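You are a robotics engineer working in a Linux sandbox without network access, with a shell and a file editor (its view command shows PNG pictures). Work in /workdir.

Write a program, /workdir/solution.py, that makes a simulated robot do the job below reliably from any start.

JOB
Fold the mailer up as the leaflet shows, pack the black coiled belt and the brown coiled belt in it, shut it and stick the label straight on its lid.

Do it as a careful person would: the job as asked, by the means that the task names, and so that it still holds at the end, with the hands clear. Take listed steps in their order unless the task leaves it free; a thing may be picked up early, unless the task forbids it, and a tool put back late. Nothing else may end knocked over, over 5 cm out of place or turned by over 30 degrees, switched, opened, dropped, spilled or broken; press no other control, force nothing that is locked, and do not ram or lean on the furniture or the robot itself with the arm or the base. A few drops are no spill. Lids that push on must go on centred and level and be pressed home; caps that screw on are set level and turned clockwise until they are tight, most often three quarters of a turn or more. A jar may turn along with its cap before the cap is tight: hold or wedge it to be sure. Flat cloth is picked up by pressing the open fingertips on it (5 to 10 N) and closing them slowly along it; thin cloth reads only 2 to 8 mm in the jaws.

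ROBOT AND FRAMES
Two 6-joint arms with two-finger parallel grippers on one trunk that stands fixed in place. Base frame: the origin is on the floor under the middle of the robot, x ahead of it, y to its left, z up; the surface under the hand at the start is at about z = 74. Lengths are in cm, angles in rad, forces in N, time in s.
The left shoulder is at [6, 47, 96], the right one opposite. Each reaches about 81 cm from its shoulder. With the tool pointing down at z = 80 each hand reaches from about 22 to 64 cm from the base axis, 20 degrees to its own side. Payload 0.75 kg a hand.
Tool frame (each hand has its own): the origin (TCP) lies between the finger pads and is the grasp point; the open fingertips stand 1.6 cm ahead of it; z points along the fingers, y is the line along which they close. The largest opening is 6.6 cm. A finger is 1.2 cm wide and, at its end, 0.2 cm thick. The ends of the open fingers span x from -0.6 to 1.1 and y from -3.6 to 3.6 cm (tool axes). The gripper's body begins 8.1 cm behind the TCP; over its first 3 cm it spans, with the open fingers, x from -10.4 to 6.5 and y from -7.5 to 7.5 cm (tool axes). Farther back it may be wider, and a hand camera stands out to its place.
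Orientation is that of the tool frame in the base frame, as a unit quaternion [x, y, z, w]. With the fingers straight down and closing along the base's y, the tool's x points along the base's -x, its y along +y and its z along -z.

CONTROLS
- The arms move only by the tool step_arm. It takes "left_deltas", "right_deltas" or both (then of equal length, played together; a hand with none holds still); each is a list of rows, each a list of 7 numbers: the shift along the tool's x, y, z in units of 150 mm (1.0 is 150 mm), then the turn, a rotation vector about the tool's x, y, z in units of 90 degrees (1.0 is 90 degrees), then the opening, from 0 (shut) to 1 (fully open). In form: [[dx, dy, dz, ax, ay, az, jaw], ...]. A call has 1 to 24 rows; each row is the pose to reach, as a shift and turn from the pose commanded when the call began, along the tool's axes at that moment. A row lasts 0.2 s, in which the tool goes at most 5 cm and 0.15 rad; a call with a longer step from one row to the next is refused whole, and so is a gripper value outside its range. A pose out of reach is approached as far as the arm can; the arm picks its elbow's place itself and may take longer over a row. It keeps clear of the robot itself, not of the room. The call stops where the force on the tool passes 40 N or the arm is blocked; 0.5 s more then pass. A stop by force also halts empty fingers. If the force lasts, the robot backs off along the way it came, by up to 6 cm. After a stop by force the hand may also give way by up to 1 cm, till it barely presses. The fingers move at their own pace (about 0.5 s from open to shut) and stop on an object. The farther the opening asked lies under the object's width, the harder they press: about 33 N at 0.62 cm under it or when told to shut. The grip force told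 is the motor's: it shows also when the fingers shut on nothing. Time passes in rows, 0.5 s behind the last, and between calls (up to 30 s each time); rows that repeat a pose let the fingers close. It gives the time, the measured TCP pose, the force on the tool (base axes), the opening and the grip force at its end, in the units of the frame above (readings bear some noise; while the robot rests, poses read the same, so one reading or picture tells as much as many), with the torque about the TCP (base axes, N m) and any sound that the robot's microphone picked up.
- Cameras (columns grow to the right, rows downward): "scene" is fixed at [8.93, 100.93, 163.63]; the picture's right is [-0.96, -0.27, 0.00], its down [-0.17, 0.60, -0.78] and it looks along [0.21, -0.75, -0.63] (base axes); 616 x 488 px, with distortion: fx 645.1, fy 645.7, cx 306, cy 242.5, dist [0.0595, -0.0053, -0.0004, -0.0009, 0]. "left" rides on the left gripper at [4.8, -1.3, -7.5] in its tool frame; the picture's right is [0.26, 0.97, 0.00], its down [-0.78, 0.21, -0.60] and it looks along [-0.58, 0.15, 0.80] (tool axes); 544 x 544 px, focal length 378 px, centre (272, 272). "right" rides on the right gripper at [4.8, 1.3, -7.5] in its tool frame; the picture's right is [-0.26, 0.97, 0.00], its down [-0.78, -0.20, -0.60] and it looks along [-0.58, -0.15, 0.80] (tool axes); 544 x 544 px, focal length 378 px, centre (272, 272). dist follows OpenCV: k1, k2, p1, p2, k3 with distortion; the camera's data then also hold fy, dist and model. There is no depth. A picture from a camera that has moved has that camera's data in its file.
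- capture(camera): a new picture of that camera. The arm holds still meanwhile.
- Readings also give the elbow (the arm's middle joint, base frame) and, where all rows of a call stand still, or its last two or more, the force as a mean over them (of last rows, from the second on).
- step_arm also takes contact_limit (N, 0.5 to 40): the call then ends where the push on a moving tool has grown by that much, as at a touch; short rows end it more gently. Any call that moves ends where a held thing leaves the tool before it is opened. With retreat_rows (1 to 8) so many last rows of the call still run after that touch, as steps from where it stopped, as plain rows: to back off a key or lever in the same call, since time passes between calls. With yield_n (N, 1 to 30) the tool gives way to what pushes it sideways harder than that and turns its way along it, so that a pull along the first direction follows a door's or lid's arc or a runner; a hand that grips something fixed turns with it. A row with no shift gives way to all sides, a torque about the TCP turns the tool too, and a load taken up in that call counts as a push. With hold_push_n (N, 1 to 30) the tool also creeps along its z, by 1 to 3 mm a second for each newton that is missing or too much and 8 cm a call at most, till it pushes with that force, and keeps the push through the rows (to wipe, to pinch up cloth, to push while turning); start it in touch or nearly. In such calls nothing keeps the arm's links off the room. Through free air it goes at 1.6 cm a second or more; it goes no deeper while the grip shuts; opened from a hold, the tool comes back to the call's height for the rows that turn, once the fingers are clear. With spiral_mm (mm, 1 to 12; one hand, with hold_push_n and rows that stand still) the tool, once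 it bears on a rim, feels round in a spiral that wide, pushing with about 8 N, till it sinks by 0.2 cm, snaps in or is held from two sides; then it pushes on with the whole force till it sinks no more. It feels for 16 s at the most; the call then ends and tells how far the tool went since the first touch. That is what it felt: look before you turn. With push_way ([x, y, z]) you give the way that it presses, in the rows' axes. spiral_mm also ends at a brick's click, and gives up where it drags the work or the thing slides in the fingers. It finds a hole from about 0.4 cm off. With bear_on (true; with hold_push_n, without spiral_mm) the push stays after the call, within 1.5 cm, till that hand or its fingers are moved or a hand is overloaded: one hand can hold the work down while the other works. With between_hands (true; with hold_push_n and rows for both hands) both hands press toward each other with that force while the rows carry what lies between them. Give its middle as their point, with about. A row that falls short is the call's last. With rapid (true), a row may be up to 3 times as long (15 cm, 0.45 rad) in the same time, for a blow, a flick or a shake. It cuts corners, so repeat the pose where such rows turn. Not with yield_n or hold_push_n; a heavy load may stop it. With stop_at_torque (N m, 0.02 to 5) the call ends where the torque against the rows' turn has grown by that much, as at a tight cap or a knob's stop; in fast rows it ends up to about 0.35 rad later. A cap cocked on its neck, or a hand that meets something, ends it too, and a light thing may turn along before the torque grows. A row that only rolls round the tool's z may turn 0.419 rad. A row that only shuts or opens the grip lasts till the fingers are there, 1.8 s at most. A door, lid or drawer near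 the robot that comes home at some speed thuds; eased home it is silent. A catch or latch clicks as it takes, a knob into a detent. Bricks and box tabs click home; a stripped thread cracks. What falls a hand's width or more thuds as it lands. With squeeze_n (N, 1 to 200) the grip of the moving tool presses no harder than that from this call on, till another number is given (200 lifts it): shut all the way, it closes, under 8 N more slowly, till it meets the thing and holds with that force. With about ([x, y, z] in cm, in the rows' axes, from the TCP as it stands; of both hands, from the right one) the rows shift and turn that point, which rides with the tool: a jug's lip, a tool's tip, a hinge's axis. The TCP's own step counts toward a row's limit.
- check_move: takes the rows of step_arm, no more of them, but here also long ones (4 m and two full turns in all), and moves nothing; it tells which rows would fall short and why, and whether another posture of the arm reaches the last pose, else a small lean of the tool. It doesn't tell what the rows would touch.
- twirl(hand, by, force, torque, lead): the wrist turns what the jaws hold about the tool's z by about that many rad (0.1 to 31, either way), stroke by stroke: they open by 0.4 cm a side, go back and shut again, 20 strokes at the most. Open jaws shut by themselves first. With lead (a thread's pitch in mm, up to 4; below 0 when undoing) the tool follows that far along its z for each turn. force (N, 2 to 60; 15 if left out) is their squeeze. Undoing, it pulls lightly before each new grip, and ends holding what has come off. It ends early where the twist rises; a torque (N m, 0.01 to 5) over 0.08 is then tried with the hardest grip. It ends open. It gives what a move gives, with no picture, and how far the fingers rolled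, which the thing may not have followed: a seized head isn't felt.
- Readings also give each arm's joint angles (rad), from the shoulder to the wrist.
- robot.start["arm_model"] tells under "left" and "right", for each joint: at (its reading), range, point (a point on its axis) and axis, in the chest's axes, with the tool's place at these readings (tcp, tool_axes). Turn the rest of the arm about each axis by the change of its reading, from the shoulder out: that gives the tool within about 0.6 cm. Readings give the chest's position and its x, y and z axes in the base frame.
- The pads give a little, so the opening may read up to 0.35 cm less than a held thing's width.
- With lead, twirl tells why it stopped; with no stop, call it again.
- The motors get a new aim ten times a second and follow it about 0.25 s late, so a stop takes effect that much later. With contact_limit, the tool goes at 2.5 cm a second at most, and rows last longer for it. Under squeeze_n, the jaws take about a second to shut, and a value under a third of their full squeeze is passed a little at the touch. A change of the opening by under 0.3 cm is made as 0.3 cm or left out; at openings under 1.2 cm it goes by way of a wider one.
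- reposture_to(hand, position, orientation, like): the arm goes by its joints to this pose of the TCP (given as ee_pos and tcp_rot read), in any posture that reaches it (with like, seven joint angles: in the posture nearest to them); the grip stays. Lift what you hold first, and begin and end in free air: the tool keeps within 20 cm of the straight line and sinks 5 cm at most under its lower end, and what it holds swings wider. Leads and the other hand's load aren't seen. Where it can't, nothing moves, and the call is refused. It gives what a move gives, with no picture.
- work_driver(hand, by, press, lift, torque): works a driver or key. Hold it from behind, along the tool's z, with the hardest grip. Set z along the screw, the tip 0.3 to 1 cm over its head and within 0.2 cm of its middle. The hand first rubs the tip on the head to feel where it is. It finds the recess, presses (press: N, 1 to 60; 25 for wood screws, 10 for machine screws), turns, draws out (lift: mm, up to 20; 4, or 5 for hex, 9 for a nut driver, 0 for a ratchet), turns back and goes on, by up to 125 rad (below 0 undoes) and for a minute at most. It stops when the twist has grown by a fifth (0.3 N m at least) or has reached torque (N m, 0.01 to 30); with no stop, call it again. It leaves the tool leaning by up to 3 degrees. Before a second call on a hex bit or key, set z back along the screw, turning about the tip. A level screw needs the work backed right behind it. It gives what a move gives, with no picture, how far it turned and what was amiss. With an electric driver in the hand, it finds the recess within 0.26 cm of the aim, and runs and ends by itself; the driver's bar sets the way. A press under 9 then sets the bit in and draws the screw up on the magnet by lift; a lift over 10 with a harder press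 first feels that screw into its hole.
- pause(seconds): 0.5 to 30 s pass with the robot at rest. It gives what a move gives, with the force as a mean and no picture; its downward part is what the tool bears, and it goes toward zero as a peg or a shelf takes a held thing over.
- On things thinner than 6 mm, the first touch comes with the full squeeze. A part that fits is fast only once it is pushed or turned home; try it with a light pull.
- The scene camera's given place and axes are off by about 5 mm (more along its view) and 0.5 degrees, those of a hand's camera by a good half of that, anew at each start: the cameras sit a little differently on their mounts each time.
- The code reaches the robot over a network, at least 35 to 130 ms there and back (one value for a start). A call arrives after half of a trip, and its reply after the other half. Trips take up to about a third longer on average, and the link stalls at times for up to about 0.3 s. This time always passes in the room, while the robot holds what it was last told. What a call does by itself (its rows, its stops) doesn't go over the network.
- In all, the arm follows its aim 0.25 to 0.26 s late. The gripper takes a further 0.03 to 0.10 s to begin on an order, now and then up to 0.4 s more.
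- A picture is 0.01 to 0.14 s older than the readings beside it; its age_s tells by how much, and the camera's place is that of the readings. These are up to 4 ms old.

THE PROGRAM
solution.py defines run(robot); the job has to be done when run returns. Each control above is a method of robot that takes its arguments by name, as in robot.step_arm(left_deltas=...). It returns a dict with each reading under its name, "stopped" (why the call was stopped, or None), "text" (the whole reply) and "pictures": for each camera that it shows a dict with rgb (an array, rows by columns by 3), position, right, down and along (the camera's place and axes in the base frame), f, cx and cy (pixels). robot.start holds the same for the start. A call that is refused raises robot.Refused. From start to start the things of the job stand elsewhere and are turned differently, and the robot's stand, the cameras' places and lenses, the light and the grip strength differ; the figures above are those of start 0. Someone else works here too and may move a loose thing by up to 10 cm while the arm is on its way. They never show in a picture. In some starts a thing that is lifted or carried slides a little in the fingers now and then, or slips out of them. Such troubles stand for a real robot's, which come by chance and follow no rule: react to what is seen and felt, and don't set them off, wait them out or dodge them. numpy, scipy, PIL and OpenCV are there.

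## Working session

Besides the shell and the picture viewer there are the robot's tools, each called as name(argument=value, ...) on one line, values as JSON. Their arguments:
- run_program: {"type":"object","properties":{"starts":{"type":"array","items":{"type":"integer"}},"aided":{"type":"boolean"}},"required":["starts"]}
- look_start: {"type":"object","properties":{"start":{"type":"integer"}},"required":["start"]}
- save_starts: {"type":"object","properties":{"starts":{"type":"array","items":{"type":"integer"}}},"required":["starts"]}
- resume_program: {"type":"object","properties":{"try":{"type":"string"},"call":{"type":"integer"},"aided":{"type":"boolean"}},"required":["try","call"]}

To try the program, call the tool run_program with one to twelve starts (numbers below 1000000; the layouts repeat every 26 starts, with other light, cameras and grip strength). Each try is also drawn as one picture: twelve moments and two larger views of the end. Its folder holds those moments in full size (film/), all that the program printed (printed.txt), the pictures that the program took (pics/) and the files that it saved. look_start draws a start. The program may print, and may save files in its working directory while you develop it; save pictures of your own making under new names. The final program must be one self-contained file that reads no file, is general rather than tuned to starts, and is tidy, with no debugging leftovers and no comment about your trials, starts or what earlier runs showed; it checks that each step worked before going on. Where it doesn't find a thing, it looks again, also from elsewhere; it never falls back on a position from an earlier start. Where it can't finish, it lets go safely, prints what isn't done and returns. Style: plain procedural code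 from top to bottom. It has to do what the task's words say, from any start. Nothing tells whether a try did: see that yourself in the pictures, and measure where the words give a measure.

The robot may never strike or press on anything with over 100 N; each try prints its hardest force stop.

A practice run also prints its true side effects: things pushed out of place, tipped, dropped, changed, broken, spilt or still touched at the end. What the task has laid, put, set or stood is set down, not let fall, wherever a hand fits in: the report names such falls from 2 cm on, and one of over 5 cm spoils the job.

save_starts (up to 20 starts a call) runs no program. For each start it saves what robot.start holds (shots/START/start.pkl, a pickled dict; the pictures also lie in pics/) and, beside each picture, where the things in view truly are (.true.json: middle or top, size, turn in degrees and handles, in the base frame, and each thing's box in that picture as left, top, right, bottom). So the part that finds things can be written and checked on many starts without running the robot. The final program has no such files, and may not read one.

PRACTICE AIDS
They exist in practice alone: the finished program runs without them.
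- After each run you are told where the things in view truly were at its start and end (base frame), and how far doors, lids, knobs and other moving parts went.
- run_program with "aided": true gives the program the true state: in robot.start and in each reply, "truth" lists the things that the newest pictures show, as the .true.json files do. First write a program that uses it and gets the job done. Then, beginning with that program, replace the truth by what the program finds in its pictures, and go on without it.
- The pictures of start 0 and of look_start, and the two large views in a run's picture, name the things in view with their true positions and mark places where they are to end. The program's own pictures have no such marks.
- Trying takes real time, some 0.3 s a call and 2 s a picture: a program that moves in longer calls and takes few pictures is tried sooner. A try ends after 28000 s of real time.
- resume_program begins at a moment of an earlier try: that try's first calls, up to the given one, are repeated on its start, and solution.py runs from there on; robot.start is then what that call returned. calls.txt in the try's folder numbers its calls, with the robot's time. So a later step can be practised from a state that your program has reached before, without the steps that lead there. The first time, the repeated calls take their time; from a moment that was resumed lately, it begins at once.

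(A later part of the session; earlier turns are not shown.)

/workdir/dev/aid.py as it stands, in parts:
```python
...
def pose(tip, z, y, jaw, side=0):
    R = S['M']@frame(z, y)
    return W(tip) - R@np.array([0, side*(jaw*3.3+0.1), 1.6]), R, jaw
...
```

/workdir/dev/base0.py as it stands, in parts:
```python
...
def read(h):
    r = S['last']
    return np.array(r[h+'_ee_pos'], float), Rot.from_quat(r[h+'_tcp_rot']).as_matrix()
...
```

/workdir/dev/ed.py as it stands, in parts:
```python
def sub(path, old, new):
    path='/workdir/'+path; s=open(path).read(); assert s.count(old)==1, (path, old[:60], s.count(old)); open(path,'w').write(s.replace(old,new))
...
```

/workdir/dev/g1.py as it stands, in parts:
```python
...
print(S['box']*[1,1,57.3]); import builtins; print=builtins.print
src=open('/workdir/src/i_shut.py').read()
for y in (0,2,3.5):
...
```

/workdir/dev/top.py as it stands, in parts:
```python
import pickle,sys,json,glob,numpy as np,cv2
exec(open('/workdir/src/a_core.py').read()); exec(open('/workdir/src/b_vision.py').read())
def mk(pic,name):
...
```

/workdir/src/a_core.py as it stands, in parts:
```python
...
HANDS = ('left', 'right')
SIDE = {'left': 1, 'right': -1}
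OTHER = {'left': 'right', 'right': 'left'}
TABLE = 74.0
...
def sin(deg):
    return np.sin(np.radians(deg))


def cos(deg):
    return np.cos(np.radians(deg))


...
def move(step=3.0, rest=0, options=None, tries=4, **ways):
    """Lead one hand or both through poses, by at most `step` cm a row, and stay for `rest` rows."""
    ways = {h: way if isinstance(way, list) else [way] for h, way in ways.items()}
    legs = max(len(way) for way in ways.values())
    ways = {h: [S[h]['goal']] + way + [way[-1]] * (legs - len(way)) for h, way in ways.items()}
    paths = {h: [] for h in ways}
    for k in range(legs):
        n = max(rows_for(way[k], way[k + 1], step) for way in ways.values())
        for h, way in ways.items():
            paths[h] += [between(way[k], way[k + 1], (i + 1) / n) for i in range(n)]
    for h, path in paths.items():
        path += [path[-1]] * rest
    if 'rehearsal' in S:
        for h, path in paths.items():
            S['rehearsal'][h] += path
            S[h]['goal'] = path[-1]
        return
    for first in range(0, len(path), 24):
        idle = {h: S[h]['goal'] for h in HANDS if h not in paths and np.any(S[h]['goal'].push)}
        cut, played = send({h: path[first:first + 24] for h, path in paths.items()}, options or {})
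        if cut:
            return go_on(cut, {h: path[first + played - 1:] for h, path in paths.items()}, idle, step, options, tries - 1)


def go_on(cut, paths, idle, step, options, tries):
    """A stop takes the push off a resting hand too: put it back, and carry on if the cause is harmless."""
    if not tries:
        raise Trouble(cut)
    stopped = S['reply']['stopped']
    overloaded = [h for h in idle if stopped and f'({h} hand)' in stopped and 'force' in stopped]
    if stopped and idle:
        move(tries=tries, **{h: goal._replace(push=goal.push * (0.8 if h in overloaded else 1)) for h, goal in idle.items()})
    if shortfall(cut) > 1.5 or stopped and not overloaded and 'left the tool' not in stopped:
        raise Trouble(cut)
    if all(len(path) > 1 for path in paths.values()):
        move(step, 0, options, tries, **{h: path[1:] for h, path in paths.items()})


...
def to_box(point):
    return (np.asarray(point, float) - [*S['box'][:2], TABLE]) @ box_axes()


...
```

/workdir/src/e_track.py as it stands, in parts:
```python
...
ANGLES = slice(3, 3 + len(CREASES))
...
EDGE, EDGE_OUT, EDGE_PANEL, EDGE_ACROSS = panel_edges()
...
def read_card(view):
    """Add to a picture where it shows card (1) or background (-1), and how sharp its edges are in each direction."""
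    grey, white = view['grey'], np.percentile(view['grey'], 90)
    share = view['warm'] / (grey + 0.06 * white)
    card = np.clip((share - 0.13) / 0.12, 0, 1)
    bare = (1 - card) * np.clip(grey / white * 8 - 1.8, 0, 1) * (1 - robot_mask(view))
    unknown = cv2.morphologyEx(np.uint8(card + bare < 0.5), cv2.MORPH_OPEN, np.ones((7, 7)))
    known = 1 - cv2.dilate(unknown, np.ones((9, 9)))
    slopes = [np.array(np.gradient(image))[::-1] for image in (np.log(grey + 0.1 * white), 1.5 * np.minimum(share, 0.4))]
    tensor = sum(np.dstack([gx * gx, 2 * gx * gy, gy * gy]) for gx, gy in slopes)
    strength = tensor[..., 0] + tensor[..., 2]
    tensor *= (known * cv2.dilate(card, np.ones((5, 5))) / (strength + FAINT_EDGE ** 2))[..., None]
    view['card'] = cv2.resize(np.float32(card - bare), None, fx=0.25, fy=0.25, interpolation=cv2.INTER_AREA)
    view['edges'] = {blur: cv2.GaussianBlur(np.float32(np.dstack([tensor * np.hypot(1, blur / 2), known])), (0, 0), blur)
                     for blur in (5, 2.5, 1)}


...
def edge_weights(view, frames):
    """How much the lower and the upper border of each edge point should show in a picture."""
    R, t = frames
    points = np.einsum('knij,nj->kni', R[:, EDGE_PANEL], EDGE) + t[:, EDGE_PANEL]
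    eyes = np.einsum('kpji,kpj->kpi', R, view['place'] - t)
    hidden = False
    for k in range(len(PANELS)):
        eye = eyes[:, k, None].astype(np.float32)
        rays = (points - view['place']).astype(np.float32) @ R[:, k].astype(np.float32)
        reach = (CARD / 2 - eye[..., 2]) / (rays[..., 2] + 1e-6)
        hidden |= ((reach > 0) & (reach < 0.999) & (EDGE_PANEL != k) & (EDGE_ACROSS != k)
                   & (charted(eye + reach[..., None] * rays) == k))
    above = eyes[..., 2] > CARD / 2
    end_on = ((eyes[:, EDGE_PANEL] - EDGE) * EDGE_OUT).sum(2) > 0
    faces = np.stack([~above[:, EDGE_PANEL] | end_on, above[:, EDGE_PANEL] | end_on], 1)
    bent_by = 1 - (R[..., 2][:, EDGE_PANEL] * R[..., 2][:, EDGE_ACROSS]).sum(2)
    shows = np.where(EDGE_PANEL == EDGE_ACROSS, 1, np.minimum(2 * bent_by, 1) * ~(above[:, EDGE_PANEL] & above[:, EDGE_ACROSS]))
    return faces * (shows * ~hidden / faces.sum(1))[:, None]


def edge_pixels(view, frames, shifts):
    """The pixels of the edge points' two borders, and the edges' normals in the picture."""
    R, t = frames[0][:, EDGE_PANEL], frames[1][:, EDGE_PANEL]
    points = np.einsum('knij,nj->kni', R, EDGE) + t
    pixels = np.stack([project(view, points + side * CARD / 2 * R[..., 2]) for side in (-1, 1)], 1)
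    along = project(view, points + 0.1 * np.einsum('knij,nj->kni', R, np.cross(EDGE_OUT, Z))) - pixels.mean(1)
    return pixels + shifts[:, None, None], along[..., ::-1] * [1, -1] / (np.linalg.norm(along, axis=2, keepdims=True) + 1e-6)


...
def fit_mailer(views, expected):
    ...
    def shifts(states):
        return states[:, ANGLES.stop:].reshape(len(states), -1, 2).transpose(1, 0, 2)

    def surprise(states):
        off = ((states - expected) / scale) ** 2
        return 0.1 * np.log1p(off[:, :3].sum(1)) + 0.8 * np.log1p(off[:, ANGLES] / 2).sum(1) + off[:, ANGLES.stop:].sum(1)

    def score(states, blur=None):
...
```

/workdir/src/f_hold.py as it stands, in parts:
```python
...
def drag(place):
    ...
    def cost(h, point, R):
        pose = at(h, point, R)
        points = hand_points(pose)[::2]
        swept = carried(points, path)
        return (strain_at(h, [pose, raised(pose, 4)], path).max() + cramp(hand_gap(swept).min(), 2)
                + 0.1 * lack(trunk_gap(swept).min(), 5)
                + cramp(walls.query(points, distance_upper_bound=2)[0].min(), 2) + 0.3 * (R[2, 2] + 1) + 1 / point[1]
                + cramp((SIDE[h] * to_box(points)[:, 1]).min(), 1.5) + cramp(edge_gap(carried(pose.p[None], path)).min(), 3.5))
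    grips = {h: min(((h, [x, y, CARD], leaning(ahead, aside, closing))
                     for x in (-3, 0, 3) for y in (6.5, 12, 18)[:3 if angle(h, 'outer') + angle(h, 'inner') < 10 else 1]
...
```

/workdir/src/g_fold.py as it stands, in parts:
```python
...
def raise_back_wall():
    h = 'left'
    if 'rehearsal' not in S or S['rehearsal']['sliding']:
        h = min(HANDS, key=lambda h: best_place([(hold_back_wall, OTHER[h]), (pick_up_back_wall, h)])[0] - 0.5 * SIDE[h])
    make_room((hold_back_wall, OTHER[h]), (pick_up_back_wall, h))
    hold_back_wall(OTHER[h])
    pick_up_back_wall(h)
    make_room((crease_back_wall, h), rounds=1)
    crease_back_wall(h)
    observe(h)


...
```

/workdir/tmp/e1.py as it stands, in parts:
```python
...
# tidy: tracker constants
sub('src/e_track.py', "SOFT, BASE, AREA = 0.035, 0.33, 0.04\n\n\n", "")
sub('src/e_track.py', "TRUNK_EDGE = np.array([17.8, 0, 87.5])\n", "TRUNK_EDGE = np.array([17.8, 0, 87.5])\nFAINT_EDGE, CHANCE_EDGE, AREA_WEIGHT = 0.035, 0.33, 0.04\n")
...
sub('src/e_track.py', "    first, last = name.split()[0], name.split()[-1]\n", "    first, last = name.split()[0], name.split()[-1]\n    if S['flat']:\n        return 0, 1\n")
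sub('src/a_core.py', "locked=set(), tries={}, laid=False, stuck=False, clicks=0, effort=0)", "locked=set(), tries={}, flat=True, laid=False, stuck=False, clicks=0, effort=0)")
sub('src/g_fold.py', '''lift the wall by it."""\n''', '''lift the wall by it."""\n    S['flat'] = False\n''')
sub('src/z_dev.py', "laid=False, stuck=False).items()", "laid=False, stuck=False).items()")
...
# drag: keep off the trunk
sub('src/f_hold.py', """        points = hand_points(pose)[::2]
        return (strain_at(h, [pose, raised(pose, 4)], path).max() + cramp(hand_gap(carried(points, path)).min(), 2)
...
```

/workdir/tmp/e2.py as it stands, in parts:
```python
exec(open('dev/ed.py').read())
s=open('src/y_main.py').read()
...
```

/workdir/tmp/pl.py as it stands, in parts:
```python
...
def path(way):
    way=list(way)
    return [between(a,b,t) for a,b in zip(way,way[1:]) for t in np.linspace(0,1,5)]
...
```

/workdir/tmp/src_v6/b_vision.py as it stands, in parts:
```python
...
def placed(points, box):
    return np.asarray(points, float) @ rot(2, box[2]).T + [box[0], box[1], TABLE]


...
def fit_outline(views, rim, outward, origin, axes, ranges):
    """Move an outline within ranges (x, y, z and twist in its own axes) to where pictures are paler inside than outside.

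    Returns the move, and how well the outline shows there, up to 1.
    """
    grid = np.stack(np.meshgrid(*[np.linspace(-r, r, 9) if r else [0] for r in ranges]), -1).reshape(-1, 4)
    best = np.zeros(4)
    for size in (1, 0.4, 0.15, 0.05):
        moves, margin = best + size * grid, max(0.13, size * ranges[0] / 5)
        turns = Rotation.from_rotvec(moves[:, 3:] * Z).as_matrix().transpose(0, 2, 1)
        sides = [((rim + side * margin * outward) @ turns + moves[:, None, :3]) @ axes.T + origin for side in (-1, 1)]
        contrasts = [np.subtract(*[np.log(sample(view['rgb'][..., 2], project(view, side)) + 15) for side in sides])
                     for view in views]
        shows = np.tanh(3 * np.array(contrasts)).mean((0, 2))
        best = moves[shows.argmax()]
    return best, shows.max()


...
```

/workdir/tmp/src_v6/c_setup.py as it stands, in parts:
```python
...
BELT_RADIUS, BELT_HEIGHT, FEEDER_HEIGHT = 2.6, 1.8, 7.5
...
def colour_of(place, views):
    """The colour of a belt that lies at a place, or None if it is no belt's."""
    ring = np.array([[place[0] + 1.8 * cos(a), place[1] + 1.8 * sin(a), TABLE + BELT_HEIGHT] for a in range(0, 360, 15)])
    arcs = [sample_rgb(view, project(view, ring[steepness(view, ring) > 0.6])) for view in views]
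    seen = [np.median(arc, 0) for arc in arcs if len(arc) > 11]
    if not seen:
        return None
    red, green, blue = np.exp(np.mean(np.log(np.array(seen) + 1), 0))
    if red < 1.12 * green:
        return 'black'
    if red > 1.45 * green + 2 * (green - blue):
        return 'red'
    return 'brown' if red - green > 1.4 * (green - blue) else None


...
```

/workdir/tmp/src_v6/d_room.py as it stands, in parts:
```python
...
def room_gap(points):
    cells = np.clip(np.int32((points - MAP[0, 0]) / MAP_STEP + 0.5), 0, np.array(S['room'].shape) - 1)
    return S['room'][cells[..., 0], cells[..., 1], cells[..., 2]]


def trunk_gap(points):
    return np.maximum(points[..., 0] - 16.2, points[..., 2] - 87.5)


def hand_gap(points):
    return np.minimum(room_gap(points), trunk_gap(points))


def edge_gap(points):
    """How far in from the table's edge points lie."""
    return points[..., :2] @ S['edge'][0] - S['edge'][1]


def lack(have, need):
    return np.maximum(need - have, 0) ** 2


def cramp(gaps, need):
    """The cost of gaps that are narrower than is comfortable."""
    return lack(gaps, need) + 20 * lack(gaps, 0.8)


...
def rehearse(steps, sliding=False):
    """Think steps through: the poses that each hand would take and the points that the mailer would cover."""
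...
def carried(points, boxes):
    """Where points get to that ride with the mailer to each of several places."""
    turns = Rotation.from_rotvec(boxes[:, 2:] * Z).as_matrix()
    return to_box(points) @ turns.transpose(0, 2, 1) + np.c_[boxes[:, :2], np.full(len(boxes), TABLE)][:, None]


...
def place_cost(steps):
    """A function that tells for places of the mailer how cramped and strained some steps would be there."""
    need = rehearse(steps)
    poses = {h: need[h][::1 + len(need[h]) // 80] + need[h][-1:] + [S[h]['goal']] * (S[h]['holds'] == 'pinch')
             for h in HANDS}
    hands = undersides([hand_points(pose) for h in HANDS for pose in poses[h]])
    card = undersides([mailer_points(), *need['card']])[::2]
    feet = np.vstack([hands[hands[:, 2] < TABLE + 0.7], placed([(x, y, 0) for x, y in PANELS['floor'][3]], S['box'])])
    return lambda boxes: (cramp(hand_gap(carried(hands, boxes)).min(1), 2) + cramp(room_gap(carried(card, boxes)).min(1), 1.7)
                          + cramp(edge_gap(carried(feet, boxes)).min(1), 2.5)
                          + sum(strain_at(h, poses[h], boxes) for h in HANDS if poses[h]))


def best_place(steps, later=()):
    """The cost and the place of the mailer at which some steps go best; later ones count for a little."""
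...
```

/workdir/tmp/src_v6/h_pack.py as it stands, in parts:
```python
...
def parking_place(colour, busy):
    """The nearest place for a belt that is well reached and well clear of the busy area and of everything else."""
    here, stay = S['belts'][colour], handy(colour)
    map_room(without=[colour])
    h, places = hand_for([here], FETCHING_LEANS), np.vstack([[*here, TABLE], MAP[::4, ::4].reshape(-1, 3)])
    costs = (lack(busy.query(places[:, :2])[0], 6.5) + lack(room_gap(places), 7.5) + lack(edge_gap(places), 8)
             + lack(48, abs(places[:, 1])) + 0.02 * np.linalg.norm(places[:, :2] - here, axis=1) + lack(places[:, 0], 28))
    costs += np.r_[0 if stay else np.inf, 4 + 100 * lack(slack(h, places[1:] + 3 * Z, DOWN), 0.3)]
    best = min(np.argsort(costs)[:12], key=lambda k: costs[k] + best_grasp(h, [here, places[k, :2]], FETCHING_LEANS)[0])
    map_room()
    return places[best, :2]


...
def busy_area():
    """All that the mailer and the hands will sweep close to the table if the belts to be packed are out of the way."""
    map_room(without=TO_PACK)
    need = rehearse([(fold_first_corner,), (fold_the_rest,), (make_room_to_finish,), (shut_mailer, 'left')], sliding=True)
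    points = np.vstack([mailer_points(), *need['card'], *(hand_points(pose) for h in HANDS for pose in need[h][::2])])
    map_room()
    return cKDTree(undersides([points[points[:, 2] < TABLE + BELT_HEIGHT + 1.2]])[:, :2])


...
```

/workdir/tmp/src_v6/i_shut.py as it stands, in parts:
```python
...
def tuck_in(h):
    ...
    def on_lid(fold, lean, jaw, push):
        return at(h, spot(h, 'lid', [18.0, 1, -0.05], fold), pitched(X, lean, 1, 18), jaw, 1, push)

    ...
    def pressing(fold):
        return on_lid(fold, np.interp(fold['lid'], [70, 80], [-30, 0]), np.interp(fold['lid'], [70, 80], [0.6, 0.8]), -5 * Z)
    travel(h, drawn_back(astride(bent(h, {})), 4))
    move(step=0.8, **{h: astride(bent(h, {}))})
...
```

```bash
cd /workdir; cat > tmp/e3.py <<'EOF'
exec(open('dev/ed.py').read())
sub('src/a_core.py', """            return go_on(cut, {h: path[first + played - 1:] for h, path in paths.items()}, idle, step, options, tries - 1)
""", """            left = {h: path[first + played - 1:] for h, path in paths.items()}
            return go_on(cut, left, idle, step, options, tries - 1)
""")
sub('src/a_core.py', """        move(tries=tries, **{h: goal._replace(push=goal.push * (0.8 if h in overloaded else 1)) for h, goal in idle.items()})
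""", """        move(tries=tries, **{h: goal._replace(push=goal.push * (0.8 if h in overloaded else 1))
                             for h, goal in idle.items()})
""")
sub('src/b_vision.py', "Move an outline within ranges (x, y, z and twist in its own axes) to where pictures are paler inside than outside.", "Move an outline within ranges (x, y, z, twist; its own axes) to where pictures are paler inside than outside.")
sub('src/c_setup.py', "    ring = np.array([[place[0] + 1.8 * cos(a), place[1] + 1.8 * sin(a), TABLE + BELT_HEIGHT] for a in range(0, 360, 15)])", "    ring = placed([[1.8 * cos(a), 1.8 * sin(a), BELT_HEIGHT] for a in range(0, 360, 15)], [*place, 0])")
sub('src/d_room.py', """    return lambda boxes: (cramp(hand_gap(carried(hands, boxes)).min(1), 2) + cramp(room_gap(carried(card, boxes)).min(1), 1.7)
""", """    return lambda boxes: (cramp(hand_gap(carried(hands, boxes)).min(1), 2)
                          + cramp(room_gap(carried(card, boxes)).min(1), 1.7)
""")
sub('src/e_track.py', """    slopes = [np.array(np.gradient(image))[::-1] for image in (np.log(grey + 0.1 * white), 1.5 * np.minimum(share, 0.4))]
    tensor = sum(np.dstack([gx * gx, 2 * gx * gy, gy * gy]) for gx, gy in slopes)
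""", """    slopes = [np.gradient(image) for image in (np.log(grey + 0.1 * white), 1.5 * np.minimum(share, 0.4))]
    tensor = sum(np.dstack([gx * gx, 2 * gx * gy, gy * gy]) for gy, gx in slopes)
""")
sub('src/e_track.py', """    view['edges'] = {blur: cv2.GaussianBlur(np.float32(np.dstack([tensor * np.hypot(1, blur / 2), known])), (0, 0), blur)
                     for blur in (5, 2.5, 1)}
""", """    view['edges'] = {blur: cv2.GaussianBlur(np.float32(np.dstack([tensor * np.hypot(1, blur / 2), known])),
                                            (0, 0), blur) for blur in (5, 2.5, 1)}
""")
sub('src/e_track.py', """    shows = np.where(EDGE_PANEL == EDGE_ACROSS, 1, np.minimum(2 * bent_by, 1) * ~(above[:, EDGE_PANEL] & above[:, EDGE_ACROSS]))
""", """    hollow = above[:, EDGE_PANEL] & above[:, EDGE_ACROSS]
    shows = np.where(EDGE_PANEL == EDGE_ACROSS, 1, np.minimum(2 * bent_by, 1) * ~hollow)
""")
sub('src/e_track.py', """    return pixels + shifts[:, None, None], along[..., ::-1] * [1, -1] / (np.linalg.norm(along, axis=2, keepdims=True) + 1e-6)
""", """    normals = along[..., ::-1] * [1, -1] / (np.linalg.norm(along, axis=2, keepdims=True) + 1e-6)
    return pixels + shifts[:, None, None], normals
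""")
sub('src/e_track.py', """        return 0.1 * np.log1p(off[:, :3].sum(1)) + 0.8 * np.log1p(off[:, ANGLES] / 2).sum(1) + off[:, ANGLES.stop:].sum(1)
""", """        return (0.1 * np.log1p(off[:, :3].sum(1)) + 0.8 * np.log1p(off[:, ANGLES] / 2).sum(1)
                + off[:, ANGLES.stop:].sum(1))
""")
sub('src/f_hold.py', """                + 0.1 * lack(trunk_gap(swept).min(), 5)
                + cramp(walls.query(points, distance_upper_bound=2)[0].min(), 2) + 0.3 * (R[2, 2] + 1) + 1 / point[1]
                + cramp((SIDE[h] * to_box(points)[:, 1]).min(), 1.5) + cramp(edge_gap(carried(pose.p[None], path)).min(), 3.5))
""", """                + 0.1 * lack(trunk_gap(swept).min(), 5) + cramp(edge_gap(carried(pose.p[None], path)).min(), 3.5)
                + cramp(walls.query(points, distance_upper_bound=2)[0].min(), 2) + 0.3 * (R[2, 2] + 1) + 1 / point[1]
                + cramp((SIDE[h] * to_box(points)[:, 1]).min(), 1.5))
""")
sub('src/g_fold.py', """        h = min(HANDS, key=lambda h: best_place([(hold_back_wall, OTHER[h]), (pick_up_back_wall, h)])[0] - 0.5 * SIDE[h])
""", """        costs = {h: best_place([(hold_back_wall, OTHER[h]), (pick_up_back_wall, h)])[0] for h in HANDS}
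        h = 'left' if costs['left'] <= costs['right'] + 1 else 'right'
""")
sub('src/h_pack.py', """             + lack(48, abs(places[:, 1])) + 0.02 * np.linalg.norm(places[:, :2] - here, axis=1) + lack(places[:, 0], 28))
""", """             + lack(48, abs(places[:, 1])) + lack(places[:, 0], 28)
             + 0.02 * np.linalg.norm(places[:, :2] - here, axis=1))
""")
sub('src/h_pack.py', """    need = rehearse([(fold_first_corner,), (fold_the_rest,), (make_room_to_finish,), (shut_mailer, 'left')], sliding=True)
""", """    need = rehearse([(fold_mailer,), (make_room_to_finish,), (shut_mailer, 'left')], sliding=True)
""")
sub('src/i_shut.py', """        return on_lid(fold, np.interp(fold['lid'], [70, 80], [-30, 0]), np.interp(fold['lid'], [70, 80], [0.6, 0.8]), -5 * Z)
""", """        late = np.interp(fold['lid'], [70, 80], [0, 1])
        return on_lid(fold, 30 * late - 30, 0.6 + 0.2 * late, -5 * Z)
""")
EOF
python3 tmp/e3.py; dev/alldry.sh 22 25; grep -E "!!|>>" tmp/dry/22.txt | cut -c1-170; ./build.sh dev/full.py
```

```text
22 ROl lift_side_wall/scoop/touch_down 0.20 x2; ROr stick_label/peel_label/travel 0.50 x1
25 
  >> pick_up_back_wall ('left',) [30.8  6.5  6.9] 0.0
  >> raise_back_wall/drag drag ([3, 18], np.float64(0.1)) ([-3, 18], np.float64(0.1))
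  >> crease_back_wall ('left',) [44.8  5.5 -5.1] 0.06
  >> press_side_wall ('right',) [40.8  5.5 10.9] 0.0
  >> press_label ('left',) [41.8  7.5 15. ] 0.0
  !! ROOM l lift_side_wall/scoop/touch_down 0.2 [43.8 32.7 76.2]
  !! ROOM l build_side/lift_side_wall/scoop 0.5 [43.7 32.1 76.2]
  !! HANDS r build_side/roll_side_wall 0.7
  !! ROOM r stick_label/peel_label/travel 0.5 [ 16.7 -31.4  88. ]
```

run_program(starts=[280,281,282,283,284,285,261,263,264,265,269,275], aided=true)

```text
start 280: the program ran to its end; ended at 1503 s after 550 calls; force stops 0; side effects: none; picture: runs/091_start280/film.png
truly, at the start (base frame, cm): mailer middle [33.8, 1.6, 74.1], turned -84.0 degrees; coiled belt middle [61.7, 25.5, 74.9], turned -159.0 degrees; mailer inside top [34.2, 1.7, 74.3], turned -84.0 degrees; coiled belt middle [31.9, 36.9, 74.9], turned 130.0 degrees; label middle [37.5, -29.2, 81.5], turned -101.0 degrees; mailer right front ear middle [26.9, -9.9, 74.1], turned to -0.0 degrees (shut 90.0, open 0.0); mailer left inner wall middle [32.0, 19.8, 74.1], turned to -0.0 degrees (shut 90.0, open 0.0); mailer front wall middle [25.8, 0.8, 74.1], turned to 0.0 degrees (shut 90.0, open 0.0); mailer right outer wall middle [35.0, -10.1, 74.1], turned to -0.0 degrees (shut 90.0, open 0.0); mailer left wall top middle [32.3, 16.6, 74.1], turned to -0.0 degrees (shut 90.0, open 0.0); mailer right wall top middle [35.3, -13.4, 74.1], turned to -0.0 degrees (shut 90.0, open 0.0); mailer left outer wall middle [32.6, 13.4, 74.1], turned to -0.0 degrees (shut 90.0, open 0.0); mailer right inner wall middle [35.6, -16.6, 74.1], turned to -0.0 degrees (shut 90.0, open 0.0); mailer left back ear middle [40.7, 13.1, 74.1], turned to 0.0 degrees (shut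 90.0, open 0.0); mailer right back ear middle [42.8, -8.3, 74.1], turned to 0.0 degrees (shut 90.0, open 0.0); coiled belt middle [48.4, 30.8, 74.9], turned -130.0 degrees
truly, at the end (base frame, cm): label middle [42.3, 7.5, 80.0], turned -69.0 degrees; label feeder middle [41.7, -30.0, 77.7], turned -101.0 degrees; mailer left wall top middle [39.0, 18.0, 80.0], turned to 93.8 degrees (shut 90.0, open 0.0); mailer left outer wall middle [38.9, 18.3, 77.1], turned to 89.5 degrees (shut 90.0, open 0.0); mailer left inner wall middle [39.1, 17.6, 77.1], turned to 85.5 degrees (shut 90.0, open 0.0); mailer left lid wing middle [39.5, 17.0, 77.7], turned to 97.9 degrees (shut 90.0, open 0.0); coiled belt middle [48.4, 30.8, 74.9], turned -130.0 degrees; mailer lid middle [41.9, 10.0, 79.8], turned to 91.5 degrees (shut 90.0, open 0.0); mailer front wall middle [37.0, 8.2, 77.1], turned to 89.2 degrees (shut 90.0, open 0.0); mailer tuck flap middle [37.2, 8.3, 77.0], turned to 88.1 degrees (shut 90.0, open 0.0); mailer back wall middle [46.6, 11.7, 77.1], turned to 91.2 degrees (shut 90.0, open 0.0); mailer right wall top middle [44.7, 2.0, 80.0], turned to 94.7 degrees (shut 90.0, open 0.0)
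truly, parts that move: mailer right front ear turns from 90 (shut) to 0 (open) degrees: -0 at the start, -26.9 to 139.7 on the way, 89.4 at the end; mailer left inner wall turns from 90 (shut) to 0 (open) degrees: -0 at the start, -0.3 to 109.8 on the way, 85.5 at the end; mailer front wall turns from 90 (shut) to 0 (open) degrees: 0 at the start, 0 to 146 on the way, 89.2 at the end; mailer right outer wall turns from 90 (shut) to 0 (open) degrees: -0 at the start, -8.6 to 90.5 on the way, 89.6 at the end; mailer left wall top turns from 90 (shut) to 0 (open) degrees: -0 at the start, -0.2 to 96.3 on the way, 93.8 at the end; mailer right wall top turns from 90 (shut) to 0 (open) degrees: -0 at the start, -0.7 to 99.2 on the way, 94.7 at the end; mailer left outer wall turns from 90 (shut) to 0 (open) degrees: -0 at the start, -0.6 to 90.5 on the way, 89.5 at the end; mailer right inner wall turns from 90 (shut) to 0 (open) degrees: -0 at the start, -0 to 111.1 on the way, 84.5 at the end

start 281: the program ran to its end; ended at 1678 s after 635 calls; force stops 0; side effects: none; picture: runs/091_start281/film.png
truly, at the start (base frame, cm): mailer middle [25.0, 6.3, 74.1], turned -115.0 degrees; coiled belt middle [30.2, 31.7, 74.9], turned -88.0 degrees; mailer inside top [25.3, 6.1, 74.3], turned -115.0 degrees; coiled belt middle [48.4, 23.9, 74.9], turned -45.0 degrees; label middle [40.9, -19.2, 81.5], turned -113.0 degrees; mailer right lid wing middle [35.4, -9.4, 74.1], turned to 0.0 degrees (shut 90.0, open 0.0); mailer lid middle [39.5, -0.5, 74.1], turned to -0.0 degrees (shut 90.0, open 0.0); mailer back wall middle [32.3, 2.9, 74.1], turned to -0.0 degrees (shut 90.0, open 0.0); mailer right back ear middle [27.7, -6.8, 74.1], turned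 to 0.0 degrees (shut 90.0, open 0.0); mailer left inner wall middle [32.6, 22.9, 74.1], turned to -0.0 degrees (shut 90.0, open 0.0); mailer tuck flap middle [46.4, -3.6, 74.1], turned to -0.0 degrees (shut 90.0, open 0.0); coiled belt middle [38.4, 40.8, 74.9], turned -130.0 degrees; mailer left wall top middle [31.3, 20.0, 74.1], turned to -0.0 degrees (shut 90.0, open 0.0); label feeder middle [44.9, -20.8, 77.7], turned -113.0 degrees; mailer right outer wall middle [20.0, -4.5, 74.1], turned to -0.0 degrees (shut 90.0, open 0.0); mailer left lid wing middle [43.7, 8.5, 74.1], turned to 0.0 degrees (shut 90.0, open 0.0)
truly, at the end (base frame, cm): mailer middle [41.5, 8.5, 74.1], turned -75.0 degrees; label middle [42.2, 6.1, 80.0], turned -74.0 degrees; coiled belt middle [38.4, 40.8, 74.9], turned -130.0 degrees; mailer left wall top middle [39.3, 16.7, 80.0], turned to 93.6 degrees (shut 90.0, open 0.0); mailer left outer wall middle [39.2, 17.0, 77.1], turned to 89.5 degrees (shut 90.0, open 0.0); label feeder middle [44.9, -20.8, 77.7], turned -113.0 degrees; mailer left inner wall middle [39.4, 16.4, 77.1], turned to 85.7 degrees (shut 90.0, open 0.0); mailer left lid wing middle [39.7, 15.7, 77.7], turned to 95.8 degrees (shut 90.0, open 0.0); mailer lid middle [41.6, 8.5, 79.8], turned to 91.5 degrees (shut 90.0, open 0.0); mailer front wall middle [36.5, 7.1, 77.1], turned to 89.3 degrees (shut 90.0, open 0.0); mailer tuck flap middle [36.8, 7.2, 77.0], turned to 88.1 degrees (shut 90.0, open 0.0); mailer back wall middle [46.4, 9.8, 77.1], turned to 91.2 degrees (shut 90.0, open 0.0)
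truly, parts that move: mailer right lid wing turns from 90 (shut) to 0 (open) degrees: 0 at the start, -0.7 to 167.7 on the way, 99.7 at the end; mailer lid turns from 90 (shut) to 0 (open) degrees: -0 at the start, -9 to 91.5 on the way, 91.5 at the end; mailer back wall turns from 90 (shut) to 0 (open) degrees: -0 at the start, -0 to 102 on the way, 91.2 at the end; mailer right back ear turns from 90 (shut) to 0 (open) degrees: 0 at the start, -16.8 to 154.1 on the way, 89.5 at the end; mailer left inner wall turns from 90 (shut) to 0 (open) degrees: -0 at the start, -0 to 111.1 on the way, 85.7 at the end; mailer tuck flap turns from 90 (shut) to 0 (open) degrees: -0 at the start, -0 to 115.2 on the way, 88.1 at the end; mailer left wall top turns from 90 (shut) to 0 (open) degrees: -0 at the start, -0.6 to 95.7 on the way, 93.6 at the end; mailer right outer wall turns from 90 (shut) to 0 (open) degrees: -0 at the start, -10.7 to 90.4 on the way, 89.6 at the end

start 282: the program ran to its end; ended at 1544 s after 583 calls; force stops 0; side effects: none; picture: runs/091_start282/film.png
truly, at the start (base frame, cm): mailer middle [35.8, 5.5, 74.1], turned -59.0 degrees; coiled belt middle [27.1, 32.4, 74.9], turned -81.0 degrees; mailer inside top [36.2, 5.7, 74.3], turned -59.0 degrees; coiled belt middle [55.5, 34.0, 74.9], turned 162.0 degrees; label middle [29.9, -32.8, 81.5], turned -90.0 degrees; mailer left back ear middle [37.0, 18.8, 74.1], turned to 0.0 degrees (shut 90.0, open 0.0); mailer left lid wing middle [44.4, 22.2, 74.1], turned to 0.0 degrees (shut 90.0, open 0.0); mailer left wall top middle [28.0, 18.3, 74.1], turned to -0.0 degrees (shut 90.0, open 0.0); mailer left outer wall middle [29.7, 15.5, 74.1], turned to -0.0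 degrees (shut 90.0, open 0.0); mailer left inner wall middle [26.3, 21.1, 74.1], turned to -0.0 degrees (shut 90.0, open 0.0); coiled belt middle [43.4, 35.8, 74.9], turned -130.0 degrees; mailer back wall middle [42.7, 9.7, 74.1], turned to -0.0 degrees (shut 90.0, open 0.0); mailer lid middle [49.5, 13.8, 74.1], turned to -0.0 degrees (shut 90.0, open 0.0); mailer left front ear middle [23.4, 10.5, 74.1], turned to -0.0 degrees (shut 90.0, open 0.0); mailer tuck flap middle [56.0, 17.8, 74.1], turned to -0.0 degrees (shut 90.0, open 0.0); mailer front wall middle [28.9, 1.2, 74.1], turned to 0.0 degrees (shut 90.0, open 0.0)
truly, at the end (base frame, cm): mailer middle [42.9, 6.2, 74.1], turned -55.0 degrees; label middle [44.2, 4.0, 80.0], turned -54.0 degrees; label feeder middle [34.2, -32.8, 77.7], turned -90.0 degrees; coiled belt middle [43.4, 35.8, 74.9], turned -130.0 degrees; mailer left wall top middle [38.1, 13.3, 80.0], turned to 93.5 degrees (shut 90.0, open 0.0); mailer left outer wall middle [37.9, 13.5, 77.1], turned to 89.5 degrees (shut 90.0, open 0.0); mailer left lid wing middle [38.9, 12.3, 77.7], turned to 99.8 degrees (shut 90.0, open 0.0); mailer lid middle [43.0, 6.3, 79.8], turned to 91.5 degrees (shut 90.0, open 0.0); mailer back wall middle [47.1, 9.1, 77.1], turned to 91.2 degrees (shut 90.0, open 0.0); mailer tuck flap middle [38.9, 3.5, 77.0], turned to 88.1 degrees (shut 90.0, open 0.0); mailer front wall middle [38.7, 3.3, 77.1], turned to 89.2 degrees (shut 90.0, open 0.0)
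truly, parts that move: mailer left back ear turns from 90 (shut) to 0 (open) degrees: 0 at the start, -66.7 to 148 on the way, 89.5 at the end; mailer left lid wing turns from 90 (shut) to 0 (open) degrees: 0 at the start, 0 to 167.8 on the way, 99.8 at the end; mailer left wall top turns from 90 (shut) to 0 (open) degrees: -0 at the start, -0.5 to 94.9 on the way, 93.5 at the end; mailer left outer wall turns from 90 (shut) to 0 (open) degrees: -0 at the start, -1.2 to 90.4 on the way, 89.5 at the end; mailer left inner wall turns from 90 (shut) to 0 (open) degrees: -0 at the start, -0.3 to 109.4 on the way, 85.7 at the end; mailer back wall turns from 90 (shut) to 0 (open) degrees: -0 at the start, -0 to 101.2 on the way, 91.2 at the end; mailer lid turns from 90 (shut) to 0 (open) degrees: -0 at the start, -8.8 to 91.5 on the way, 91.5 at the end; mailer left front ear turns from 90 (shut) to 0 (open) degrees: -0 at the start, -28.2 to 140 on the way, 89.4 at the end

start 283: the program ran to its end; ended at 1354 s after 516 calls; force stops 0; side effects: none; picture: runs/091_start283/film.png
truly, at the start (base frame, cm): mailer middle [33.1, 8.4, 74.1], turned -89.0 degrees; coiled belt middle [63.9, 22.3, 74.9], turned -74.0 degrees; mailer inside top [33.5, 8.4, 74.3], turned -89.0 degrees; coiled belt middle [46.9, 26.3, 74.9], turned -61.0 degrees; label middle [49.8, -27.4, 81.5], turned -73.0 degrees; mailer left back ear middle [40.9, 19.2, 74.1], turned to 0.0 degrees (shut 90.0, open 0.0); mailer left inner wall middle [32.8, 26.6, 74.1], turned to -0.0 degrees (shut 90.0, open 0.0); mailer left wall top middle [32.9, 23.5, 74.1], turned to -0.0 degrees (shut 90.0, open 0.0); mailer left outer wall middle [32.9, 20.2, 74.1], turned to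 -0.0 degrees (shut 90.0, open 0.0); mailer left lid wing middle [49.0, 18.5, 74.1], turned to 0.0 degrees (shut 90.0, open 0.0); mailer right inner wall middle [33.4, -9.9, 74.1], turned to -0.0 degrees (shut 90.0, open 0.0); coiled belt middle [48.4, 35.8, 74.9], turned -130.0 degrees; mailer right wall top middle [33.3, -6.7, 74.1], turned to -0.0 degrees (shut 90.0, open 0.0); mailer right outer wall middle [33.3, -3.4, 74.1], turned to -0.0 degrees (shut 90.0, open 0.0); mailer left front ear middle [25.0, 19.0, 74.1], turned to -0.0 degrees (shut 90.0, open 0.0); mailer right back ear middle [41.2, -2.3, 74.1], turned to 0.0 degrees (shut 90.0, open 0.0)
truly, at the end (base frame, cm): label middle [42.5, 5.6, 80.0], turned -73.0 degrees; mailer left wall top middle [39.5, 16.3, 80.1], turned to 88.3 degrees (shut 90.0, open 0.0); mailer left outer wall middle [39.4, 16.6, 77.1], turned to 89.5 degrees (shut 90.0, open 0.0); coiled belt middle [48.4, 35.8, 74.9], turned -130.0 degrees; mailer left lid wing middle [40.0, 15.2, 77.7], turned to 99.0 degrees (shut 90.0, open 0.0); label feeder middle [53.9, -26.2, 77.7], turned -73.0 degrees; mailer lid middle [42.0, 8.2, 79.8], turned to 91.5 degrees (shut 90.0, open 0.0); mailer front wall middle [37.0, 6.7, 77.1], turned to 89.2 degrees (shut 90.0, open 0.0); mailer tuck flap middle [37.3, 6.7, 77.0], turned to 88.1 degrees (shut 90.0, open 0.0); mailer back wall middle [46.9, 9.6, 77.1], turned to 91.2 degrees (shut 90.0, open 0.0)
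truly, parts that move: mailer left back ear turns from 90 (shut) to 0 (open) degrees: 0 at the start, -67.3 to 146.9 on the way, 89.5 at the end; mailer left inner wall turns from 90 (shut) to 0 (open) degrees: -0 at the start, -0.1 to 110.6 on the way, 91 at the end; mailer left wall top turns from 90 (shut) to 0 (open) degrees: -0 at the start, -0.6 to 94.1 on the way, 88.3 at the end; mailer left outer wall turns from 90 (shut) to 0 (open) degrees: -0 at the start, -1.3 to 91.1 on the way, 89.5 at the end; mailer left lid wing turns from 90 (shut) to 0 (open) degrees: 0 at the start, 0 to 166.5 on the way, 99 at the end; mailer right inner wall turns from 90 (shut) to 0 (open) degrees: -0 at the start, -0 to 109.2 on the way, 84.6 at the end; mailer right wall top turns from 90 (shut) to 0 (open) degrees: -0 at the start, -0.7 to 99.3 on the way, 94.7 at the end; mailer right outer wall turns from 90 (shut) to 0 (open) degrees: -0 at the start, -11.2 to 90.5 on the way, 89.6 at the end

start 284: the program ran to its end; ended at 1357 s after 524 calls; force stops 0; side effects: none; picture: runs/091_start284/film.png
truly, at the start (base frame, cm): mailer middle [31.6, 7.8, 74.1], turned -72.0 degrees; coiled belt middle [34.2, 46.2, 74.9], turned -89.0 degrees; mailer inside top [32.0, 7.9, 74.3], turned -72.0 degrees; coiled belt middle [29.7, 36.5, 74.9], turned 74.0 degrees; label middle [37.1, -29.0, 81.5], turned -89.0 degrees; mailer right outer wall middle [35.2, -3.5, 74.1], turned to -0.0 degrees (shut 90.0, open 0.0); mailer right wall top middle [36.1, -6.6, 74.1], turned to -0.0 degrees (shut 90.0, open 0.0); mailer right back ear middle [42.4, -0.1, 74.1], turned to 0.0 degrees (shut 90.0, open 0.0); mailer right front ear middle [27.2,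 -4.9, 74.1], turned to -0.0 degrees (shut 90.0, open 0.0); mailer right inner wall middle [37.1, -9.7, 74.1], turned to -0.0 degrees (shut 90.0, open 0.0); coiled belt middle [43.4, 40.8, 74.9], turned -130.0 degrees; mailer back wall middle [39.3, 10.2, 74.1], turned to -0.0 degrees (shut 90.0, open 0.0); mailer front wall middle [23.9, 5.3, 74.1], turned to 0.0 degrees (shut 90.0, open 0.0); mailer right lid wing middle [49.9, 3.2, 74.1], turned to 0.0 degrees (shut 90.0, open 0.0); mailer lid middle [46.9, 12.6, 74.1], turned to -0.0 degrees (shut 90.0, open 0.0); mailer left outer wall middle [28.0, 19.0, 74.1], turned to -0.0 degrees (shut 90.0, open 0.0)
truly, at the end (base frame, cm): label middle [41.4, 8.2, 80.0], turned -66.0 degrees; label feeder middle [41.4, -28.8, 77.7], turned -89.0 degrees; mailer left wall top middle [36.9, 18.6, 80.1], turned to 88.8 degrees (shut 90.0, open 0.0); mailer left outer wall middle [36.7, 19.0, 77.1], turned to 89.5 degrees (shut 90.0, open 0.0); mailer left inner wall middle [37.0, 18.3, 77.2], turned to 90.5 degrees (shut 90.0, open 0.0); coiled belt middle [43.4, 40.8, 74.9], turned -130.0 degrees; mailer left lid wing middle [37.5, 17.6, 77.7], turned to 99.1 degrees (shut 90.0, open 0.0); mailer lid middle [40.4, 10.9, 79.8], turned to 91.5 degrees (shut 90.0, open 0.0); mailer front wall middle [35.6, 8.8, 77.1], turned to 89.2 degrees (shut 90.0, open 0.0); mailer tuck flap middle [35.8, 8.9, 77.0], turned to 88.1 degrees (shut 90.0, open 0.0); mailer back wall middle [45.0, 12.9, 77.1], turned to 91.2 degrees (shut 90.0, open 0.0); mailer right wall top middle [43.8, 3.0, 80.0], turned to 94.7 degrees (shut 90.0, open 0.0); mailer right lid wing middle [43.4, 4.2, 77.7], turned to 99.3 degrees (shut 90.0, open 0.0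); mailer right inner wall middle [43.6, 3.4, 77.1], turned to 84.5 degrees (shut 90.0, open 0.0); mailer right outer wall middle [43.9, 2.7, 77.1], turned to 89.6 degrees (shut 90.0, open 0.0)
truly, parts that move: mailer right outer wall turns from 90 (shut) to 0 (open) degrees: -0 at the start, -10.2 to 90.4 on the way, 89.6 at the end; mailer right wall top turns from 90 (shut) to 0 (open) degrees: -0 at the start, -0.5 to 98.2 on the way, 94.7 at the end; mailer right back ear turns from 90 (shut) to 0 (open) degrees: 0 at the start, -18.8 to 154.7 on the way, 89.5 at the end; mailer right front ear turns from 90 (shut) to 0 (open) degrees: -0 at the start, -13.4 to 137.8 on the way, 89.4 at the end; mailer right inner wall turns from 90 (shut) to 0 (open) degrees: -0 at the start, -0.1 to 109.7 on the way, 84.5 at the end; mailer back wall turns from 90 (shut) to 0 (open) degrees: -0 at the start, -0 to 103.2 on the way, 91.2 at the end; mailer front wall turns from 90 (shut) to 0 (open) degrees: 0 at the start, 0 to 141.3 on the way, 89.2 at the end; mailer right lid wing turns from 90 (shut) to 0 (open) degrees: 0 at the start, 0 to 167.1 on the way, 99.3 at the end

start 285: the program ran to its end; ended at 1933 s after 725 calls; force stops 0; side effects: none; picture: runs/091_start285/film.png
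truly, at the start (base frame, cm): mailer middle [37.7, -1.6, 74.1], turned -147.0 degrees; coiled belt middle [59.2, 15.9, 74.9], turned 114.0 degrees; mailer inside top [37.9, -1.9, 74.3], turned -147.0 degrees; coiled belt middle [63.2, -20.6, 74.9], turned 4.0 degrees; label middle [34.5, -32.3, 81.5], turned -134.0 degrees; mailer front wall middle [33.3, 5.2, 74.1], turned to 0.0 degrees (shut 90.0, open 0.0); mailer left front ear middle [42.4, 10.9, 74.1], turned to -0.0 degrees (shut 90.0, open 0.0); mailer left outer wall middle [47.6, 4.8, 74.1], turned to -0.0 degrees (shut 90.0, open 0.0); mailer right front ear middle [24.4, -0.7, 74.1], turned to -0.0 degrees (shut 90.0, open 0.0); label feeder middle [37.6, -35.3, 77.7], turned -134.0 degrees; mailer right lid wing middle [38.1, -20.4, 74.1], turned to 0.0 degrees (shut 90.0, open 0.0); mailer left wall top middle [50.4, 6.6, 74.1], turned to -0.0 degrees (shut 90.0, open 0.0); mailer right back ear middle [33.0, -14.1, 74.1], turned to 0.0 degrees (shut 90.0, open 0.0); mailer right outer wall middle [27.8, -8.0, 74.1], turned to -0.0 degrees (shut 90.0, open 0.0); mailer left inner wall middle [53.1, 8.3, 74.1], turned to -0.0 degrees (shut 90.0, open 0.0); mailer back wall middle [42.1, -8.4, 74.1], turned to -0.0 degrees (shut 90.0, open 0.0)
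truly, at the end (base frame, cm): label middle [43.6, 0.5, 80.0], turned -51.0 degrees; label feeder middle [37.6, -35.3, 77.7], turned -134.0 degrees; mailer left wall top middle [37.2, 9.3, 80.1], turned to 82.8 degrees (shut 90.0, open 0.0); mailer left outer wall middle [37.0, 9.6, 77.1], turned to 89.6 degrees (shut 90.0, open 0.0); mailer left inner wall middle [37.5, 9.0, 77.3], turned to 96.4 degrees (shut 90.0, open 0.0); mailer left lid wing middle [38.0, 8.5, 77.7], turned to 98.8 degrees (shut 90.0, open 0.0); mailer lid middle [42.5, 2.6, 79.8], turned to 91.5 degrees (shut 90.0, open 0.0); mailer back wall middle [46.5, 5.7, 77.1], turned to 91.2 degrees (shut 90.0, open 0.0); mailer right wall top middle [47.7, -4.1, 80.0], turned to 94.7 degrees (shut 90.0, open 0.0); mailer tuck flap middle [38.6, -0.4, 77.0], turned to 88.1 degrees (shut 90.0, open 0.0); mailer front wall middle [38.4, -0.6, 77.1], turned to 89.2 degrees (shut 90.0, open 0.0)
truly, parts that move: mailer front wall turns from 90 (shut) to 0 (open) degrees: 0 at the start, 0 to 144.2 on the way, 89.2 at the end; mailer left front ear turns from 90 (shut) to 0 (open) degrees: -0 at the start, -21.7 to 141.5 on the way, 89.4 at the end; mailer left outer wall turns from 90 (shut) to 0 (open) degrees: -0 at the start, -0 to 91.1 on the way, 89.6 at the end; mailer right front ear turns from 90 (shut) to 0 (open) degrees: -0 at the start, -21.7 to 141.1 on the way, 89.4 at the end; mailer right lid wing turns from 90 (shut) to 0 (open) degrees: 0 at the start, 0 to 166.6 on the way, 99.1 at the end; mailer left wall top turns from 90 (shut) to 0 (open) degrees: -0 at the start, -0.4 to 88.2 on the way, 82.8 at the end; mailer right back ear turns from 90 (shut) to 0 (open) degrees: 0 at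 the start, -10.4 to 150.3 on the way, 89.5 at the end; mailer right outer wall turns from 90 (shut) to 0 (open) degrees: -0 at the start, -14 to 90.4 on the way, 89.6 at the end

start 261: the program ran to its end; ended at 1553 s after 569 calls; force stops 0; side effects: none; picture: runs/091_start261/film.png
truly, at the start (base frame, cm): mailer middle [37.0, -4.6, 74.1], turned -124.0 degrees; coiled belt middle [55.3, 24.9, 74.9], turned 30.0 degrees; mailer inside top [37.3, -4.8, 74.3], turned -124.0 degrees; coiled belt middle [30.1, 36.6, 74.9], turned -123.0 degrees; label middle [43.9, -31.5, 81.5], turned -128.0 degrees; coiled belt middle [43.4, 30.8, 74.9], turned -130.0 degrees; mailer left front ear middle [36.3, 8.8, 74.1], turned to -0.0 degrees (shut 90.0, open 0.0); mailer left inner wall middle [47.1, 10.6, 74.1], turned to -0.0 degrees (shut 90.0, open 0.0); mailer left wall top middle [45.4, 8.0, 74.1], turned to -0.0 degrees (shut 90.0, open 0.0); mailer left outer wall middle [43.5, 5.2, 74.1], turned to -0.0 degrees (shut 90.0, open 0.0); mailer right front ear middle [24.4, -9.1, 74.1], turned to -0.0 degrees (shut 90.0, open 0.0); mailer right outer wall middle [30.5, -14.4, 74.1], turned to -0.0 degrees (shut 90.0, open 0.0); mailer right wall top middle [28.7, -17.2, 74.1], turned to -0.0 degrees (shut 90.0, open 0.0); mailer right inner wall middle [26.9, -19.8, 74.1], turned to -0.0 degrees (shut 90.0, open 0.0); mailer front wall middle [30.3, -0.1, 74.1], turned to 0.0 degrees (shut 90.0, open 0.0); mailer right back ear middle [37.7, -17.9, 74.1], turned to 0.0 degrees (shut 90.0, open 0.0)
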